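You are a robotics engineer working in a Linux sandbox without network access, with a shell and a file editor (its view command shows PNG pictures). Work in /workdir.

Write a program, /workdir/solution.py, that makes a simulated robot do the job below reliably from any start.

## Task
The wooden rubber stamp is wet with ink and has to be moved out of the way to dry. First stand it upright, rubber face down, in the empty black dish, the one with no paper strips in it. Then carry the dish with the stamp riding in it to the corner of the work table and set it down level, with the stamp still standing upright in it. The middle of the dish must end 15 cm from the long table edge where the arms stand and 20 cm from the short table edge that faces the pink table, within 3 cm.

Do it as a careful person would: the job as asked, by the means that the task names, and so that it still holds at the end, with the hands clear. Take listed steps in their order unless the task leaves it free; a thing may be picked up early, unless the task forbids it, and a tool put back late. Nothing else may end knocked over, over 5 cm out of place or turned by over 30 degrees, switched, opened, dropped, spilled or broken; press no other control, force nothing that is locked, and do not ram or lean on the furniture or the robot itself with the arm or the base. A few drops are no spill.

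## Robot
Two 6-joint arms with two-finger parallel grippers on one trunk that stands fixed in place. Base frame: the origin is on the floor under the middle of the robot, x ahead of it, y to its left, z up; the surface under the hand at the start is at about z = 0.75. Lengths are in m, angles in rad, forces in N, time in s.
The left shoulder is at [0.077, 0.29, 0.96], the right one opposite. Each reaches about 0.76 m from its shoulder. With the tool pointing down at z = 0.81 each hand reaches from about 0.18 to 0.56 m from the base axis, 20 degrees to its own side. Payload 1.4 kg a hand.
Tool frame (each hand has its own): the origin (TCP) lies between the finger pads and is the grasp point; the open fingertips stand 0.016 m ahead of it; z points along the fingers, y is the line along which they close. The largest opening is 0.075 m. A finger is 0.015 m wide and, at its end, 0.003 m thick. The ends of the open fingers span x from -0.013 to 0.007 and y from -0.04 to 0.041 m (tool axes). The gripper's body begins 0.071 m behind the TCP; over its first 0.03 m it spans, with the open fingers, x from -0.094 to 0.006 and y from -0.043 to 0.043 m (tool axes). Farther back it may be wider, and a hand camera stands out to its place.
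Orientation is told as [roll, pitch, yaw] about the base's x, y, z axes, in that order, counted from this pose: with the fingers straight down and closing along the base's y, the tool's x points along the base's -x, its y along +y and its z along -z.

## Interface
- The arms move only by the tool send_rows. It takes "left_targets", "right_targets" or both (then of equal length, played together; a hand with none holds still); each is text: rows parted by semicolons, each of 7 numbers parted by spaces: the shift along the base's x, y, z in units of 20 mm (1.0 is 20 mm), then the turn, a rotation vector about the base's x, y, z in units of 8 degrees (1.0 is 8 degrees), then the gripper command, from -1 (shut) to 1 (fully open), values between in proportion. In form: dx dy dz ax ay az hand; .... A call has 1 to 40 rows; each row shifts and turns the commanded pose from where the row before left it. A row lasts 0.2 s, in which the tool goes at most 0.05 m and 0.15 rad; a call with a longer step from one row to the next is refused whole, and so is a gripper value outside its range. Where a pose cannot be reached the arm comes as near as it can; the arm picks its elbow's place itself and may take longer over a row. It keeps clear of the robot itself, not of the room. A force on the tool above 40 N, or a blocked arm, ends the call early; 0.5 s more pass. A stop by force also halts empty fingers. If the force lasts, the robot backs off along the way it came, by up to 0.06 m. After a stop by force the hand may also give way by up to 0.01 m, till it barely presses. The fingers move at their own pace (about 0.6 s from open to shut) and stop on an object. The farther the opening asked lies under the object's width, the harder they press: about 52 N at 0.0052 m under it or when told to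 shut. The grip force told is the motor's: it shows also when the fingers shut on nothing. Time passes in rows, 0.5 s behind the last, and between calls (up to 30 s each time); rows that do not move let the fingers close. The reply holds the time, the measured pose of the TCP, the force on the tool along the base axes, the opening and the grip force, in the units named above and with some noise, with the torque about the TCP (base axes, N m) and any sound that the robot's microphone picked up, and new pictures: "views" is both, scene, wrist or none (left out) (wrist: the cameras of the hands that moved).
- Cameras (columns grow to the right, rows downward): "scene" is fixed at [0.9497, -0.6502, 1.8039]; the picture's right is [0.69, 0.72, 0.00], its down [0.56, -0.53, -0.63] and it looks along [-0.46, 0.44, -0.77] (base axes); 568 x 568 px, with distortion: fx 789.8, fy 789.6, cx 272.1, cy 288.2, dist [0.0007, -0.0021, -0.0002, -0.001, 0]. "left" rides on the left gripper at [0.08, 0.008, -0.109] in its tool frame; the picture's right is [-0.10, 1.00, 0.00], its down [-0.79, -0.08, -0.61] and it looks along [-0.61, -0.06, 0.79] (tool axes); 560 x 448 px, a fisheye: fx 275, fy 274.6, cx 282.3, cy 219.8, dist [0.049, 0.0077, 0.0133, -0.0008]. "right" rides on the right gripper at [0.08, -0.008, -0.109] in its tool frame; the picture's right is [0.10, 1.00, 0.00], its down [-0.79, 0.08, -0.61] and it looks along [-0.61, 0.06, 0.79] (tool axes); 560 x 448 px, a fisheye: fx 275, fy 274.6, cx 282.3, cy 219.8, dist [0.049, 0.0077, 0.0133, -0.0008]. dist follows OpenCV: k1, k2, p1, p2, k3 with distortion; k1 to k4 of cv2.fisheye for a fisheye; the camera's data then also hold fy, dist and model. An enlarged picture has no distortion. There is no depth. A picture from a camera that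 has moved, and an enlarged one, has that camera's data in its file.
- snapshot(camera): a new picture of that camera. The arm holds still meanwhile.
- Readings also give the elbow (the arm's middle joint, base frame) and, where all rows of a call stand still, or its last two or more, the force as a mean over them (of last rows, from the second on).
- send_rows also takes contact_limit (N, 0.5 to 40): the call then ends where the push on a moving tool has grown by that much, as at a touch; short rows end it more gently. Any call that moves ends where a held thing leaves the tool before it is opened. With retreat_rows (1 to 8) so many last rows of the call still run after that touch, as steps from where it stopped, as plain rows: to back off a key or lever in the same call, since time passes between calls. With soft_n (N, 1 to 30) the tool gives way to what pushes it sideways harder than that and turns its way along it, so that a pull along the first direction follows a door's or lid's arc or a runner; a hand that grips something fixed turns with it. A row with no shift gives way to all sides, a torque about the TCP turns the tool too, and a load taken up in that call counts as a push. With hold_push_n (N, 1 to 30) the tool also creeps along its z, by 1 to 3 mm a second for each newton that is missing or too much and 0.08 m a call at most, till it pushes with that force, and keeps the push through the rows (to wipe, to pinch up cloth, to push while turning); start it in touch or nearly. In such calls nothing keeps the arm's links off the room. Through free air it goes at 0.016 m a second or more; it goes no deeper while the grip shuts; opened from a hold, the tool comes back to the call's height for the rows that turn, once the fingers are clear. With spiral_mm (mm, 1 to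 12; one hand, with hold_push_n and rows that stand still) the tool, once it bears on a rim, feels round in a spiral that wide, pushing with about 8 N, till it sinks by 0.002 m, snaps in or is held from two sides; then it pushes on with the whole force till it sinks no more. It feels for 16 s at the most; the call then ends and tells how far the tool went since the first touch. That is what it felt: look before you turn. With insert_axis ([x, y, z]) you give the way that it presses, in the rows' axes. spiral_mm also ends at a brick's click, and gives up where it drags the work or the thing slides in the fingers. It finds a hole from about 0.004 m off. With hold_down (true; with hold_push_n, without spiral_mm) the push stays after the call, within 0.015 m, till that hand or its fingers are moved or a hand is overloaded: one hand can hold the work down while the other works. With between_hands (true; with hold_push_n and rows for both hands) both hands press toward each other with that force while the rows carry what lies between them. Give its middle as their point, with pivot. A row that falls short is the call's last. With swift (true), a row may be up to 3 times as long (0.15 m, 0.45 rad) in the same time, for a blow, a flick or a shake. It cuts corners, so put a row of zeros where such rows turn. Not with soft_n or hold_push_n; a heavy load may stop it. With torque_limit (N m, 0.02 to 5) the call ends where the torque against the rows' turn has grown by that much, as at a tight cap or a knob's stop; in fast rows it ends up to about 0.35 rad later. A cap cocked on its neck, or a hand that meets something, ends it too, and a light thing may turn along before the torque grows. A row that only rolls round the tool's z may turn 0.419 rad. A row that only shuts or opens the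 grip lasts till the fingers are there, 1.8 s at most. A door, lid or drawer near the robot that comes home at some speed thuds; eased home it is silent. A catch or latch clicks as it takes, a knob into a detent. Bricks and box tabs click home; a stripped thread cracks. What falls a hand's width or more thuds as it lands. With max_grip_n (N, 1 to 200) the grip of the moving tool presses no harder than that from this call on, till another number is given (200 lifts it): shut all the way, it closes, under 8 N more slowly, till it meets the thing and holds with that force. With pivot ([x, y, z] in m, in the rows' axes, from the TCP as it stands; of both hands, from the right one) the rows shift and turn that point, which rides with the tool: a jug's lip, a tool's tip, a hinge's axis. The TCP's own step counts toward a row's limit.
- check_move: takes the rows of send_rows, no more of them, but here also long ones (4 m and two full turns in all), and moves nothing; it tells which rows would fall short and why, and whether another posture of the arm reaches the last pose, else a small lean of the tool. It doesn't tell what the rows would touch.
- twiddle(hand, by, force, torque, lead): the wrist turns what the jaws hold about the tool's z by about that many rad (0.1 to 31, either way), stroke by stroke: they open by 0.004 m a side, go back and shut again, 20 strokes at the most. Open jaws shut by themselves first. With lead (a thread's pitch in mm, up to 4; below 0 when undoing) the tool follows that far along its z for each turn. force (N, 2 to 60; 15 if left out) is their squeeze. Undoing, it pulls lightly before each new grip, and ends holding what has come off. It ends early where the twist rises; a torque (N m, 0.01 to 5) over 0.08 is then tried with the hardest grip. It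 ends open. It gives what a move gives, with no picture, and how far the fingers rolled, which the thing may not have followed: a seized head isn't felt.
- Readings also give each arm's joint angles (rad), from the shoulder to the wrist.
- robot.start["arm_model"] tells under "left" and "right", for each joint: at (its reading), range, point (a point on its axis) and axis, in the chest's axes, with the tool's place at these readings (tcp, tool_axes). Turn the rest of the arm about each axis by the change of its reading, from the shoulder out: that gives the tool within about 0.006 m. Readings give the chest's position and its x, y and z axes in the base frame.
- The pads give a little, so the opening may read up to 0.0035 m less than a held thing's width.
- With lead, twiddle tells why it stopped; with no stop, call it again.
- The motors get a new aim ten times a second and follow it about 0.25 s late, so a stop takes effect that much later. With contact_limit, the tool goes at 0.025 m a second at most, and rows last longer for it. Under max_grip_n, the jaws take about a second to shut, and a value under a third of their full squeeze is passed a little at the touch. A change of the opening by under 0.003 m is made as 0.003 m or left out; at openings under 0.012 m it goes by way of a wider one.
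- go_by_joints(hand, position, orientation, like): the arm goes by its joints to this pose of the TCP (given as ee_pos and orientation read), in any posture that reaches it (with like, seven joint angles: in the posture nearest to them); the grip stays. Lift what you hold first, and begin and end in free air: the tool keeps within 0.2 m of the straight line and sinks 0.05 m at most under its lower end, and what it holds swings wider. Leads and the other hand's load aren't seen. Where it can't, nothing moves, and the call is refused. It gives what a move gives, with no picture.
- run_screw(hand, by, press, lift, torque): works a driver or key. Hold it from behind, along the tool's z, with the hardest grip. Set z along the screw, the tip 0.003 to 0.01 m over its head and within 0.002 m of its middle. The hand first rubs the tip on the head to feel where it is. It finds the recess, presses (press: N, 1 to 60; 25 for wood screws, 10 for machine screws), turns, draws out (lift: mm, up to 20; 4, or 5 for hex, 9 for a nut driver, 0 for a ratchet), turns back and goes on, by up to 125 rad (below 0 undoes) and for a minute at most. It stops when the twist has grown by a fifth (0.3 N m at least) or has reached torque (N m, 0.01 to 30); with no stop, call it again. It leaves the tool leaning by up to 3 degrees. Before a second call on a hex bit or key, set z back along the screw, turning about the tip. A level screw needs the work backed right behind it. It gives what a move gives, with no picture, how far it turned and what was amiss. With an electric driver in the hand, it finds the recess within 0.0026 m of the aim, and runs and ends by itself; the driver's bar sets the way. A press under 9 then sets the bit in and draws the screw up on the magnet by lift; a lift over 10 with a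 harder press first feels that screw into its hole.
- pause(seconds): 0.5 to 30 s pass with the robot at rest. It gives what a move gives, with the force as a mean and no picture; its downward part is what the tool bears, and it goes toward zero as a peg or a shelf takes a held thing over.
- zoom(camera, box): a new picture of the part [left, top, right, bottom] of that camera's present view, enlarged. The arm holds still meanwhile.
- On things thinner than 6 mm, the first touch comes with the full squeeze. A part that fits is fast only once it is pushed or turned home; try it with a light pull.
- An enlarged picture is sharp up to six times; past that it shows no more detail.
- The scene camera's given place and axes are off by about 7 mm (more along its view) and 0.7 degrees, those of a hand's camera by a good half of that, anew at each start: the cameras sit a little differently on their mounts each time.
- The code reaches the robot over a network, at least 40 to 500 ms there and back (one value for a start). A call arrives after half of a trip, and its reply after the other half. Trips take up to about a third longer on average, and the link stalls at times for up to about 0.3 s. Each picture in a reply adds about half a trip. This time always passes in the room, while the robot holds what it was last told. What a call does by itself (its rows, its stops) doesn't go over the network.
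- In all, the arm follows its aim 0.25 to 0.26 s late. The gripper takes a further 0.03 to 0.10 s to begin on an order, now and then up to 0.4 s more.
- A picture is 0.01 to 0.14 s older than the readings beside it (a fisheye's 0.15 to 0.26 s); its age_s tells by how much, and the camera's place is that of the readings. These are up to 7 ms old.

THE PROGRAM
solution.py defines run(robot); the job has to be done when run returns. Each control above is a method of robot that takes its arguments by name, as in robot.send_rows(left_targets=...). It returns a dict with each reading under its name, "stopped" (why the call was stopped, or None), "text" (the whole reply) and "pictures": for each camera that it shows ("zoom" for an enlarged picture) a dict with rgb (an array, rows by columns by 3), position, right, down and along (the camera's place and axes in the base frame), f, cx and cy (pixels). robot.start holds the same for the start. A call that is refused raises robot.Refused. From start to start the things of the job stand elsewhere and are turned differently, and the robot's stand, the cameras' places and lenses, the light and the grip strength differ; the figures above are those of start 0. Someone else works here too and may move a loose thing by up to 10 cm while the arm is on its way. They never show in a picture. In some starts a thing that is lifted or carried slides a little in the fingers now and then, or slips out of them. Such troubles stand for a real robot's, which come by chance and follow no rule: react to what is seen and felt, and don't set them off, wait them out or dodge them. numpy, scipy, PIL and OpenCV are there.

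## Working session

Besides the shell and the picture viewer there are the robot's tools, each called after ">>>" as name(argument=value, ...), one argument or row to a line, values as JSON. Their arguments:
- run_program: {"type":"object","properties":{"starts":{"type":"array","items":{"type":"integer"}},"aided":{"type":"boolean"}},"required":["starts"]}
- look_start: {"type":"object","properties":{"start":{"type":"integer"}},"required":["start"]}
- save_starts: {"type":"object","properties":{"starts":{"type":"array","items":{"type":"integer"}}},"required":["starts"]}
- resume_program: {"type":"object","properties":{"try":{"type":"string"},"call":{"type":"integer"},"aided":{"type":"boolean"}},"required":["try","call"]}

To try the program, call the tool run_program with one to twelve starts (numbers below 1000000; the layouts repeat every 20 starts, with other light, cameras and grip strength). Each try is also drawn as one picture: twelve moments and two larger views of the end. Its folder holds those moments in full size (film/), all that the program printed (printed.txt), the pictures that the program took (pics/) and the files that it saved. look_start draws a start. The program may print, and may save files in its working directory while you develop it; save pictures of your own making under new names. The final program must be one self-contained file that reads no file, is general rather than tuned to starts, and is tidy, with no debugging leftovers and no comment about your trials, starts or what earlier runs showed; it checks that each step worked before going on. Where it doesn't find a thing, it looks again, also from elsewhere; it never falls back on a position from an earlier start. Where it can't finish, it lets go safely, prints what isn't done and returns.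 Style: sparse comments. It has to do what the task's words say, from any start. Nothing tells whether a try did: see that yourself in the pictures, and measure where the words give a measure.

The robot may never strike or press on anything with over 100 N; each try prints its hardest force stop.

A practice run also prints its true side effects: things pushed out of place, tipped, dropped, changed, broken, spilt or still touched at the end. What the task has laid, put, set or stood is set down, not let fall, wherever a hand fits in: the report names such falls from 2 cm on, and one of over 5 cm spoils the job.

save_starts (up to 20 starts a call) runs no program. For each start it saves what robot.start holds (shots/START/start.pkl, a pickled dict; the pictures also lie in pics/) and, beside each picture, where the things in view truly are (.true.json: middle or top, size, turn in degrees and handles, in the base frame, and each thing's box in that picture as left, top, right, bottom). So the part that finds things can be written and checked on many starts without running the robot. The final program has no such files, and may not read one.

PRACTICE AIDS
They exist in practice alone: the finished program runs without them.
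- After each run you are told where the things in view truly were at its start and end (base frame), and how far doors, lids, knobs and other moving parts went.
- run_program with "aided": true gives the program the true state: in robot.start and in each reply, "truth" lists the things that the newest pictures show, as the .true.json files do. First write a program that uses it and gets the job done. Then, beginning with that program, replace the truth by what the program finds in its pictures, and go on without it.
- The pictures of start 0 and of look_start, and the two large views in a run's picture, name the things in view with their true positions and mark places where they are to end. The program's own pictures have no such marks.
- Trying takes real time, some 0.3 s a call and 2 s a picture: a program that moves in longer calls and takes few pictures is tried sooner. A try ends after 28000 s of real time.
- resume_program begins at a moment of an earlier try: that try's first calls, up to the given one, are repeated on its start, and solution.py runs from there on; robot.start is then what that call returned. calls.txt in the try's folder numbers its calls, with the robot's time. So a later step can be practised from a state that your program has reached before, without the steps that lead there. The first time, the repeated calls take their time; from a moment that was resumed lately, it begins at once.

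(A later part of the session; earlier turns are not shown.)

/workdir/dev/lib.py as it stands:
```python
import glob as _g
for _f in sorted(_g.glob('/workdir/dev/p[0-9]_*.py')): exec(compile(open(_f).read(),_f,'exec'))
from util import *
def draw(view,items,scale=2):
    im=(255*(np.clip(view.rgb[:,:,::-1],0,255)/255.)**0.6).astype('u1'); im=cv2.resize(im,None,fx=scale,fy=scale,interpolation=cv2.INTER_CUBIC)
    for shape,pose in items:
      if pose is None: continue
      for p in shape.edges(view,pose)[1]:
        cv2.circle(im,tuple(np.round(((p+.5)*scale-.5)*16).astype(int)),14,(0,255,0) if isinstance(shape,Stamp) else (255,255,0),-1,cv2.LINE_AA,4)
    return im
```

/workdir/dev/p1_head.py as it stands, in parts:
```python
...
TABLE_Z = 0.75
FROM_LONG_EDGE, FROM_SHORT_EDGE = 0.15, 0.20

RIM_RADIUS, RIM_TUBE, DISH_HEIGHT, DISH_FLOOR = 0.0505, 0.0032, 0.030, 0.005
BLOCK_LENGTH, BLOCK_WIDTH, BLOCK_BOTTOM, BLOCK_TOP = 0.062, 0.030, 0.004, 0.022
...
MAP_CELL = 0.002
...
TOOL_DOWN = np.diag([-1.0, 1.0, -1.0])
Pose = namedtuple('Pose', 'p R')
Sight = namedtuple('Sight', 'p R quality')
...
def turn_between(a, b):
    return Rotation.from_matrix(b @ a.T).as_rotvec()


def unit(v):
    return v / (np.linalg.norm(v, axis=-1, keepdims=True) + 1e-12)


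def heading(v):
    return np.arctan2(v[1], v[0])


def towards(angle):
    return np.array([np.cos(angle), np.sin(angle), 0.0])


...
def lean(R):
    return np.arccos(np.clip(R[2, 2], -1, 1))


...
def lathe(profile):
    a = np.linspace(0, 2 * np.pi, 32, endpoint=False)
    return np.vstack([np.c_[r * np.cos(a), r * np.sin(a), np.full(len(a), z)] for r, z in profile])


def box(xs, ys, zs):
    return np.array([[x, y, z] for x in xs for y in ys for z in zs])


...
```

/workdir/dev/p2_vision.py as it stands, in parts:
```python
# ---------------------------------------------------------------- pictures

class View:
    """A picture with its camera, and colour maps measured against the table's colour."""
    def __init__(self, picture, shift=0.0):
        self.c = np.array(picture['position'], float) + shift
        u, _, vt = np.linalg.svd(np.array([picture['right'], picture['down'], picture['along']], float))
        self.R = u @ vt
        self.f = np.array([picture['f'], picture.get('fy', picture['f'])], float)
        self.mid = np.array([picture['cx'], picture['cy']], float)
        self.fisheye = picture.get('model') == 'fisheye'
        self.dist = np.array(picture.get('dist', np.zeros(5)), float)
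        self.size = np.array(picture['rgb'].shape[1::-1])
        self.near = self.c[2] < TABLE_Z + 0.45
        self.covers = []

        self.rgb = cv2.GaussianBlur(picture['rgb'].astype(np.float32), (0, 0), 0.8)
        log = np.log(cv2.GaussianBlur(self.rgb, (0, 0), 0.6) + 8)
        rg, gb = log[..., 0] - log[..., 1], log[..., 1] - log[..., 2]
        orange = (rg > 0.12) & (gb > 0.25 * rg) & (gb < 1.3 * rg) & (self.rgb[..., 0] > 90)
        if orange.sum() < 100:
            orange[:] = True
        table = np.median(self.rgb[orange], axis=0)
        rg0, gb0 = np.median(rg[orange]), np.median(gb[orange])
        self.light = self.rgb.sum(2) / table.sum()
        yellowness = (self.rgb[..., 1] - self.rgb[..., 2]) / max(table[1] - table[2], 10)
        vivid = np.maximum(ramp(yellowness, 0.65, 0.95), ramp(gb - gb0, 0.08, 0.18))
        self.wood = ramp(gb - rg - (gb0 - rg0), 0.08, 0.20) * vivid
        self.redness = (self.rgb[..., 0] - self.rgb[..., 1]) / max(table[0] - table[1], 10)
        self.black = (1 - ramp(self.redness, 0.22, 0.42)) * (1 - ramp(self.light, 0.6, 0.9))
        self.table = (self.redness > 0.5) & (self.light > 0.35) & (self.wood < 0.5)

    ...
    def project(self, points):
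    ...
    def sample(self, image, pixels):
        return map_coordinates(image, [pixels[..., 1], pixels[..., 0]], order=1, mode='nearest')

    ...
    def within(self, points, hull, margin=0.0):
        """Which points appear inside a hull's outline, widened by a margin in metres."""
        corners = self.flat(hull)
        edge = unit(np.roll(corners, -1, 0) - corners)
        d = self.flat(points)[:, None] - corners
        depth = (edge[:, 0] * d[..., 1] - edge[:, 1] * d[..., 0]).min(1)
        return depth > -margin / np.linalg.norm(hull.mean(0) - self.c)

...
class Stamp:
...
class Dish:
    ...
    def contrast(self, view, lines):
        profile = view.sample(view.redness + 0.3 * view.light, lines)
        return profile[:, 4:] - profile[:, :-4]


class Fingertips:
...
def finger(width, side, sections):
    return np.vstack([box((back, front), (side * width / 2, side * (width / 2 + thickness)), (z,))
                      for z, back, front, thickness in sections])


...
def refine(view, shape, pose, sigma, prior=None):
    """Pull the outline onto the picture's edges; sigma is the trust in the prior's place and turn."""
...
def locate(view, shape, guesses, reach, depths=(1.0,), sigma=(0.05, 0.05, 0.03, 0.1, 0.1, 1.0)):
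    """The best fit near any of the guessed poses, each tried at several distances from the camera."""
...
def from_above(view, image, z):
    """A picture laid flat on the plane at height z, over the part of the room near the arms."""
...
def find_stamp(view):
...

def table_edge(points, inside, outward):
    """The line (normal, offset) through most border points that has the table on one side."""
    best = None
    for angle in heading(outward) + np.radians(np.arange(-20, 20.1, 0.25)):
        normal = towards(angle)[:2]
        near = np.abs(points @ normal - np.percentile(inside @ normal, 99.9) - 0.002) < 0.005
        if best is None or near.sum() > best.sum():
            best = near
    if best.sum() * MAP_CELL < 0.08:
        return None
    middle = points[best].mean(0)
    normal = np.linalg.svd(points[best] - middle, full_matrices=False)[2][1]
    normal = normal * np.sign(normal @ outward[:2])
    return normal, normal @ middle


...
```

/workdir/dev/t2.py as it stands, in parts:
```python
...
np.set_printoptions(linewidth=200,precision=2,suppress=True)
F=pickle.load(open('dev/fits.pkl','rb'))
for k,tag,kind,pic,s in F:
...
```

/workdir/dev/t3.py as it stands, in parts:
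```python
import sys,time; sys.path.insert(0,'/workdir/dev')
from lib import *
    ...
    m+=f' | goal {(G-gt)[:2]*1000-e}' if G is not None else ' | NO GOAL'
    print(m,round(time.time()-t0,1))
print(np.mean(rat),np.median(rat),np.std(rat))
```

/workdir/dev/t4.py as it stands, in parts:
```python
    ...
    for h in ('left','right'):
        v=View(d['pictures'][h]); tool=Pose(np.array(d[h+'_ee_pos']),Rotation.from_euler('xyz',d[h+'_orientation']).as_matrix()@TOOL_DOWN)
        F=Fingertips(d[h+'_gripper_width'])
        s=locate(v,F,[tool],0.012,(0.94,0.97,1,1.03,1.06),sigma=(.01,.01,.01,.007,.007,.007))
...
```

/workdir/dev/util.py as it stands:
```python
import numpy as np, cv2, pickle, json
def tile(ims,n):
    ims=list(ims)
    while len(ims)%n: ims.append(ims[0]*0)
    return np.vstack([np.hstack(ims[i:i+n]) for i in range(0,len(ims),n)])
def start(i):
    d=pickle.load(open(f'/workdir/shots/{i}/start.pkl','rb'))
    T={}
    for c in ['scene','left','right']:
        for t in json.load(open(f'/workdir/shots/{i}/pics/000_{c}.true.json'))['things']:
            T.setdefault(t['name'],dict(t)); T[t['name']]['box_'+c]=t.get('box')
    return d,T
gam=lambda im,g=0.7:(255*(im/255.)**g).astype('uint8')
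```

>>> save_starts(
  starts=[60,61,62,63,64,65,66,67,68,69,70,71,72,73,74,75,76,77,78,79],
)

```text
shots/60: start.pkl, pics/000_scene.true.json, pics/000_right.true.json, pics/000_left.true.json
shots/61: start.pkl, pics/000_scene.true.json, pics/000_right.true.json, pics/000_left.true.json
shots/62: start.pkl, pics/000_scene.true.json, pics/000_right.true.json, pics/000_left.true.json
shots/63: start.pkl, pics/000_scene.true.json, pics/000_right.true.json, pics/000_left.true.json
shots/64: start.pkl, pics/000_scene.true.json, pics/000_right.true.json, pics/000_left.true.json
shots/65: start.pkl, pics/000_scene.true.json, pics/000_right.true.json, pics/000_left.true.json
shots/66: start.pkl, pics/000_scene.true.json, pics/000_right.true.json, pics/000_left.true.json
shots/67: start.pkl, pics/000_scene.true.json, pics/000_right.true.json, pics/000_left.true.json
shots/68: start.pkl, pics/000_scene.true.json, pics/000_right.true.json, pics/000_left.true.json
shots/69: start.pkl, pics/000_scene.true.json, pics/000_right.true.json, pics/000_left.true.json
shots/70: start.pkl, pics/000_scene.true.json, pics/000_right.true.json, pics/000_left.true.json
shots/71: start.pkl, pics/000_scene.true.json, pics/000_right.true.json, pics/000_left.true.json
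shots/72: start.pkl, pics/000_scene.true.json, pics/000_right.true.json, pics/000_left.true.json
shots/73: start.pkl, pics/000_scene.true.json, pics/000_right.true.json, pics/000_left.true.json
shots/74: start.pkl, pics/000_scene.true.json, pics/000_right.true.json, pics/000_left.true.json
shots/75: start.pkl, pics/000_scene.true.json, pics/000_right.true.json, pics/000_left.true.json
shots/76: start.pkl, pics/000_scene.true.json, pics/000_right.true.json, pics/000_left.true.json
shots/77: start.pkl, pics/000_scene.true.json, pics/000_right.true.json, pics/000_left.true.json
shots/78: start.pkl, pics/000_scene.true.json, pics/000_right.true.json, pics/000_left.true.json
shots/79: start.pkl, pics/000_scene.true.json, pics/000_right.true.json, pics/000_left.true.json
```

```bash
cd /workdir; python3 - <<'EOF'
s=open('dev/p2_vision.py').read()
s=s.replace("profile = view.sample(view.redness + 0.3 * view.light, lines)","profile = np.minimum(view.sample(view.redness + 0.3 * view.light, lines), 0.8)")
s=s.replace("self.table = (self.redness > 0.5) & (self.light > 0.35) & (self.wood < 0.5)","self.table = (self.redness > 0.45) & (yellowness > 0.45) & (self.light > 0.3) & (self.wood < 0.5)")
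i=s.index("def table_edge")
s=s[:i]+'''def table_edge(view, border, facing, inside, outward):
    """The line (normal, offset) through most border points that has the table top on one side."""
    border = border[facing @ outward[:2] > 0.85]
    votes, line = 0.06 / MAP_CELL, None
    for angle in heading(outward) + np.radians(np.arange(-20, 20.1, 0.5)):
        normal = towards(angle)[:2]
        d = border @ normal
        offsets = np.percentile(inside @ normal, 98) + np.arange(0, 0.12, MAP_CELL)
        near = np.abs(d - offsets[:, None]) < 0.003
        k = near.sum(1).argmax()
        if near[k].sum() > votes:
            votes, line = near[k].sum(), (normal, border[near[k]])
    if line is None:
        return None

    # The top ends where its brightness first falls off; the shaded side may show beyond.
    normal, points = line
    s = np.arange(-0.03, 0.012, 0.001)
    across = points[:, None] + s[:, None] * normal
    pixels = view.project(np.concatenate([across, np.full(across.shape[:2] + (1,), TABLE_Z)], -1))
    profile = view.sample(np.minimum(view.light, view.redness), pixels)
    fall = profile[:, :-4] - profile[:, 4:]
    usual = np.median(fall, axis=0)
    first = np.argmax(usual > 0.4 * usual.max())
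    points = points + s[2 + first + fall[:, first:first + 7].argmax(1), None] * normal
    dx, dy, x, y = cv2.fitLine(points.astype(np.float32), cv2.DIST_HUBER, 0.001, 1e-4, 1e-4)[:, 0]
    normal = np.array([dy, -dx]) * np.sign(np.array([dy, -dx]) @ normal)
    return normal, normal @ [x, y]


def find_goal(view):
    """The dish's place, from the edge at the arms and the short edge at the pink table on their right."""
    table, shown, points = from_above(view, view.table, TABLE_Z)
    mask = cv2.morphologyEx((table > 0.5).astype(np.uint8), cv2.MORPH_OPEN, np.ones((7, 7)))
    count, labels, stats, _ = cv2.connectedComponentsWithStats(mask)
    if count < 2:
        return None
    mask = (labels == 1 + stats[1:, cv2.CC_STAT_AREA].argmax()).astype(np.uint8)
    at = (mask > cv2.erode(mask, np.ones((3, 3)))) & (cv2.erode(shown.astype(np.uint8), np.ones((7, 7))) > 0)
    border = points[at]
    facing = -unit(np.stack(np.gradient(cv2.GaussianBlur(mask.astype(np.float32), (0, 0), 2)), -1)[at])
    free = border[:, 0] < 0.75
    for hull, _ in view.covers:
        free &= ~view.within(border, hull, 0.015)
    edges = [table_edge(view, border[free, :2], facing[free], points[mask > 0][::5, :2], outward)
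             for outward in (towards(np.pi), towards(-np.pi / 2))]
    if any(edge is None for edge in edges) or abs(edges[0][0] @ edges[1][0]) > 0.1:
        return None
    normals, offsets = (np.array(part) for part in zip(*edges))
    return np.r_[np.linalg.solve(normals, offsets - [FROM_LONG_EDGE, FROM_SHORT_EDGE]), TABLE_Z]


'''
open('dev/p2_vision.py','w').write(s)
s=open('dev/p1_head.py').read()
s=s.replace("= 0.0505, 0.0032","= 0.0510, 0.0032")
open('dev/p1_head.py','w').write(s)
s=open('dev/t3.py').read()
s=s.replace("    print(m,round","    ge=(G-gt)[:2]*1000-e if G is not None else np.full(2,np.nan); GE.append(ge)\n    if 'NO' in m or abs(ge).max()>11 or D.quality<0.6 or S.quality<0.75 or lean(D.R)>.08: print(m,round").replace("rat=[]","rat=[];GE=[]")+"print(np.nanmean(GE,0),np.nanstd(GE,0))\n"
open('dev/t3.py','w').write(s)
EOF
python3 dev/t3.py $(seq 0 79)
cat > dev/calib.py <<'EOF'
import sys,time; sys.path.insert(0,'/workdir/dev')
import lib; from lib import *
np.set_printoptions(linewidth=200,precision=2,suppress=True)
def bundle(make,x,items,sigma,prior_sig,iters=4,zero_mean=False):
    x=np.array(x,float); x0=x.copy()
    for it in range(iters):
        H=np.diag(1/np.array(prior_sig)**2.); g=H@(x0-x); res=[];E=[]
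        shapes=[make(x)]+[make(x+0.15*e) for e in np.eye(len(x))]
        for item in items:
            v,pose,prior=item[:3]
            sh=[s(item) for s in shapes]
            s=refine(v,sh[0],pose,sigma,prior); item[1]=s; I=refine.info
            _,px,n=sh[0].edges(v,s)
            def disp(shape,P):
                _,q,m=shape.edges(v,s); k=np.linalg.norm(P[:,None]-q[None],axis=2).argmin(1); return ((q[k]-P)*m[k]).sum(1)
            base=disp(sh[0],I['px'])
            K=np.stack([np.clip((disp(a,I['px'])-base)/0.15,-5,5) for a in sh[1:]],1)
            w=I['w']/(1+(I['d']/0.5)**2); J=I['J']; res.append(np.median(abs(I['d'][I['w']>.5])))
            A=(J.T*w)@J+np.diag(1/np.square(sigma)); B=(J.T*w)@K
            pull=np.r_[prior.p-s.p,turn_between(s.R,prior.R)]/np.square(sigma) if prior else 0
            a=(J.T*w)@I['d']+pull
            H+=(K.T*w)@K-B.T@np.linalg.solve(A,B); g+=(K.T*w)@I['d']-B.T@np.linalg.solve(A,a)
            if prior: E.append((s.p-prior.p)@prior.R*1000)
        x=x+np.linalg.solve(H,g); print(it,np.mean(res).round(3),x, np.mean(E,0) if E else '', np.std(E,0) if E else '')
    return x
if 'finger' in sys.argv:
    items=[]
    for i in range(80):
        d,T=start(i)
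        for h in ('left','right'):
            v=View(d['pictures'][h]); tool=Pose(np.array(d[h+'_ee_pos']),Rotation.from_euler('xyz',d[h+'_orientation']).as_matrix()@TOOL_DOWN)
            s=locate(v,Fingertips(d[h+'_gripper_width']),[tool],0.012,(0.94,1,1.06),sigma=(.01,.01,.01,.002,.002,.002))
            if s.quality>0.75: items.append([v,s,tool,d[h+'_gripper_width']])
    print(len(items))
    def make(x):
        z0,b0,f0,t0,b1,f1,t1,b2,t2,gap=x/1000
        def f(item):
            F=Fingertips(0.07); F.parts=[finger(item[3]+gap,side,[(z0,b0,f0,t0),(0.003,b1,f1,t1),(-0.012,b2,f1,t2)]) for side in (-1,1)]; return F
        return f
    bundle(make,[16,-6,6,3,-14,7,5,-28,7.5,0],items,(.003,.003,.003,.002,.002,.002),[.1,.3,.1,.3,.3,.1,.3,.3,.3,.3])
def make_stamp(x):
    zt,inset,r1,r2,z2,r3,z3,r4,z4,r5,z5,r6=x/1000
    S=Stamp(); S.top=box((inset-.031,.031-inset),(inset-.015,.015-inset),(zt,)); S.neck=lathe([(r1,zt),(r2,z2)]); S.knob=lathe([(r2,z2),(r3,z3),(r4,z4),(r5,z5),(r6,.078)])
    return lambda item:S
if 'stamp' in sys.argv:
    F=pickle.load(open('dev/fits.pkl','rb'))
    items=[[View(pic),Sight(*s),None] for k,tag,kind,pic,s in F if kind=='s' and (k<12 or k==17)]
    for i in range(80):
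        d,T=start(i); v=View(d['pictures']['left']); s=find_stamp(v)
        if s and s.quality>0.75: items.append([v,s,None])
    print(len(items))
    bundle(make_stamp,[21.6,.4,9,7.3,47,15,60,15,71,12,76,5],items,(.05,.05,.05,.1,.1,1),[.3,.03,1,1,1,1,1,1,1,1,1,1],5)
EOF
python3 dev/calib.py finger stamp
```

```text
6 dish [-1.2 -8.4] q0.93 ratio 1.004 lean 9.0 | stamp [-7.4  0.3] yaw -1 q0.90 ratio 1.003 lean 1.3 | goal [-12.7  -6.8] 0.4
11 dish [-3.3  3.9] q0.81 ratio 1.005 lean 1.5 | stamp [-4.1  0.9] yaw -2 q0.88 ratio 0.990 lean 0.6 | goal [-11.5 -11.7] 0.5
22 dish [-4.7  1.1] q0.59 ratio 1.027 lean 2.4 | stamp [-2.9 -4.4] yaw -1 q0.90 ratio 1.022 lean 0.1 | goal [-7.4 -3.2] 0.5
23 dish [-4.3 10.4] q0.85 ratio 1.020 lean 8.7 | stamp [ 4.6 -5.9] yaw 0 q0.83 ratio 1.034 lean 0.5 | goal [ 4.1 14.5] 0.5
27 dish [-8.8 -5.3] q0.52 ratio 1.017 lean 8.7 | stamp [-3.3  4.4] yaw -0 q0.95 ratio 1.005 lean 1.4 | goal [-9.2  1.4] 0.5
28 dish [ 7.4 -9.7] q0.55 ratio 1.006 lean 2.1 | stamp [-0.8 -1.5] yaw 0 q0.90 ratio 1.014 lean 0.8 | goal [-10.5  -1.9] 0.4
29 dish [26.7  2.3] q0.79 ratio 1.012 lean 0.5 | stamp [-1.2 -4.4] yaw -1 q0.92 ratio 1.018 lean 0.9 | goal [ 5.1 11.7] 0.4
42 dish [21.9 -6.9] q0.71 ratio 1.033 lean 0.5 | stamp [-6.1 -1.1] yaw 0 q0.91 ratio 1.022 lean 0.9 | goal [-3.8 15.9] 0.4
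48 dish [-20.1   2.8] q0.58 ratio 0.996 lean 0.6 | stamp [-2.   4.5] yaw 1 q0.95 ratio 1.012 lean 1.8 | goal [-2.5 -2.7] 0.4
50 dish [-18.6   4.3] q0.94 ratio 1.020 lean 8.5 | stamp [ 4.8 -5.7] yaw -1 q0.82 ratio 1.030 lean 1.3 | goal [-1.5 -2.9] 0.5
52 dish [-22.6  -3.1] q0.82 ratio 1.024 lean 1.8 | stamp [3.7 2.4] yaw -1 q0.88 ratio 1.011 lean 1.9 | goal [-14.2  -7. ] 0.4
58 dish [ -4.1 -14.8] q0.55 ratio 1.014 lean 6.1 | stamp [5.  3.3] yaw 1 q0.88 ratio 1.002 lean 0.9 | goal [ -6.  -12.1] 0.4
78 dish [  9.2 -10.3] q0.53 ratio 1.033 lean 2.0 | stamp [-7.3 -3. ] yaw 1 q0.93 ratio 1.014 lean 0.4 | goal [-3.6  3.3] 0.4
1.0128572891596457 1.0141056109136413 0.0111561110148561
[-4.3  1.6] [3.7 5.6]
127
0 0.259 [ 16.04  -5.8    6.     2.8  -14.     6.7    4.62 -27.96   7.35   0.74] [-0.23 -0.23 -2.33] [3.48 2.4  3.82]
1 0.147 [ 16.02  -5.55   6.03   2.76 -14.     6.63   4.59 -27.98   7.29   0.74] [-0.53 -0.24 -0.73] [3.51 2.42 3.92]
2 0.136 [ 16.01  -5.49   6.01   2.72 -14.     6.63   4.54 -28.03   7.21   0.7 ] [-0.48 -0.24 -0.64] [3.51 2.42 3.92]
3 0.134 [ 15.99  -5.46   6.01   2.71 -14.     6.63   4.51 -28.05   7.19   0.7 ] [-0.4  -0.24 -0.65] [3.51 2.42 3.92]
42
0 0.326 [21.62  0.37  8.84  7.22 46.92 14.67 60.23 14.39 71.19 11.84 75.77  4.74]  
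1 0.294 [21.69  0.36  8.78  7.12 47.15 14.47 60.66 14.   71.6  11.8  75.68  4.46]  
2 0.271 [21.78  0.36  8.77  7.01 47.39 14.34 60.8  13.74 71.87 11.79 75.61  4.49]  
3 0.26 [21.75  0.37  8.78  6.89 47.4  14.3  60.9  13.59 72.03 11.77 75.52  4.58]  
4 0.251 [21.82  0.37  8.79  6.8  47.41 14.28 61.03 13.5  72.23 11.77 75.51  4.89]  
```

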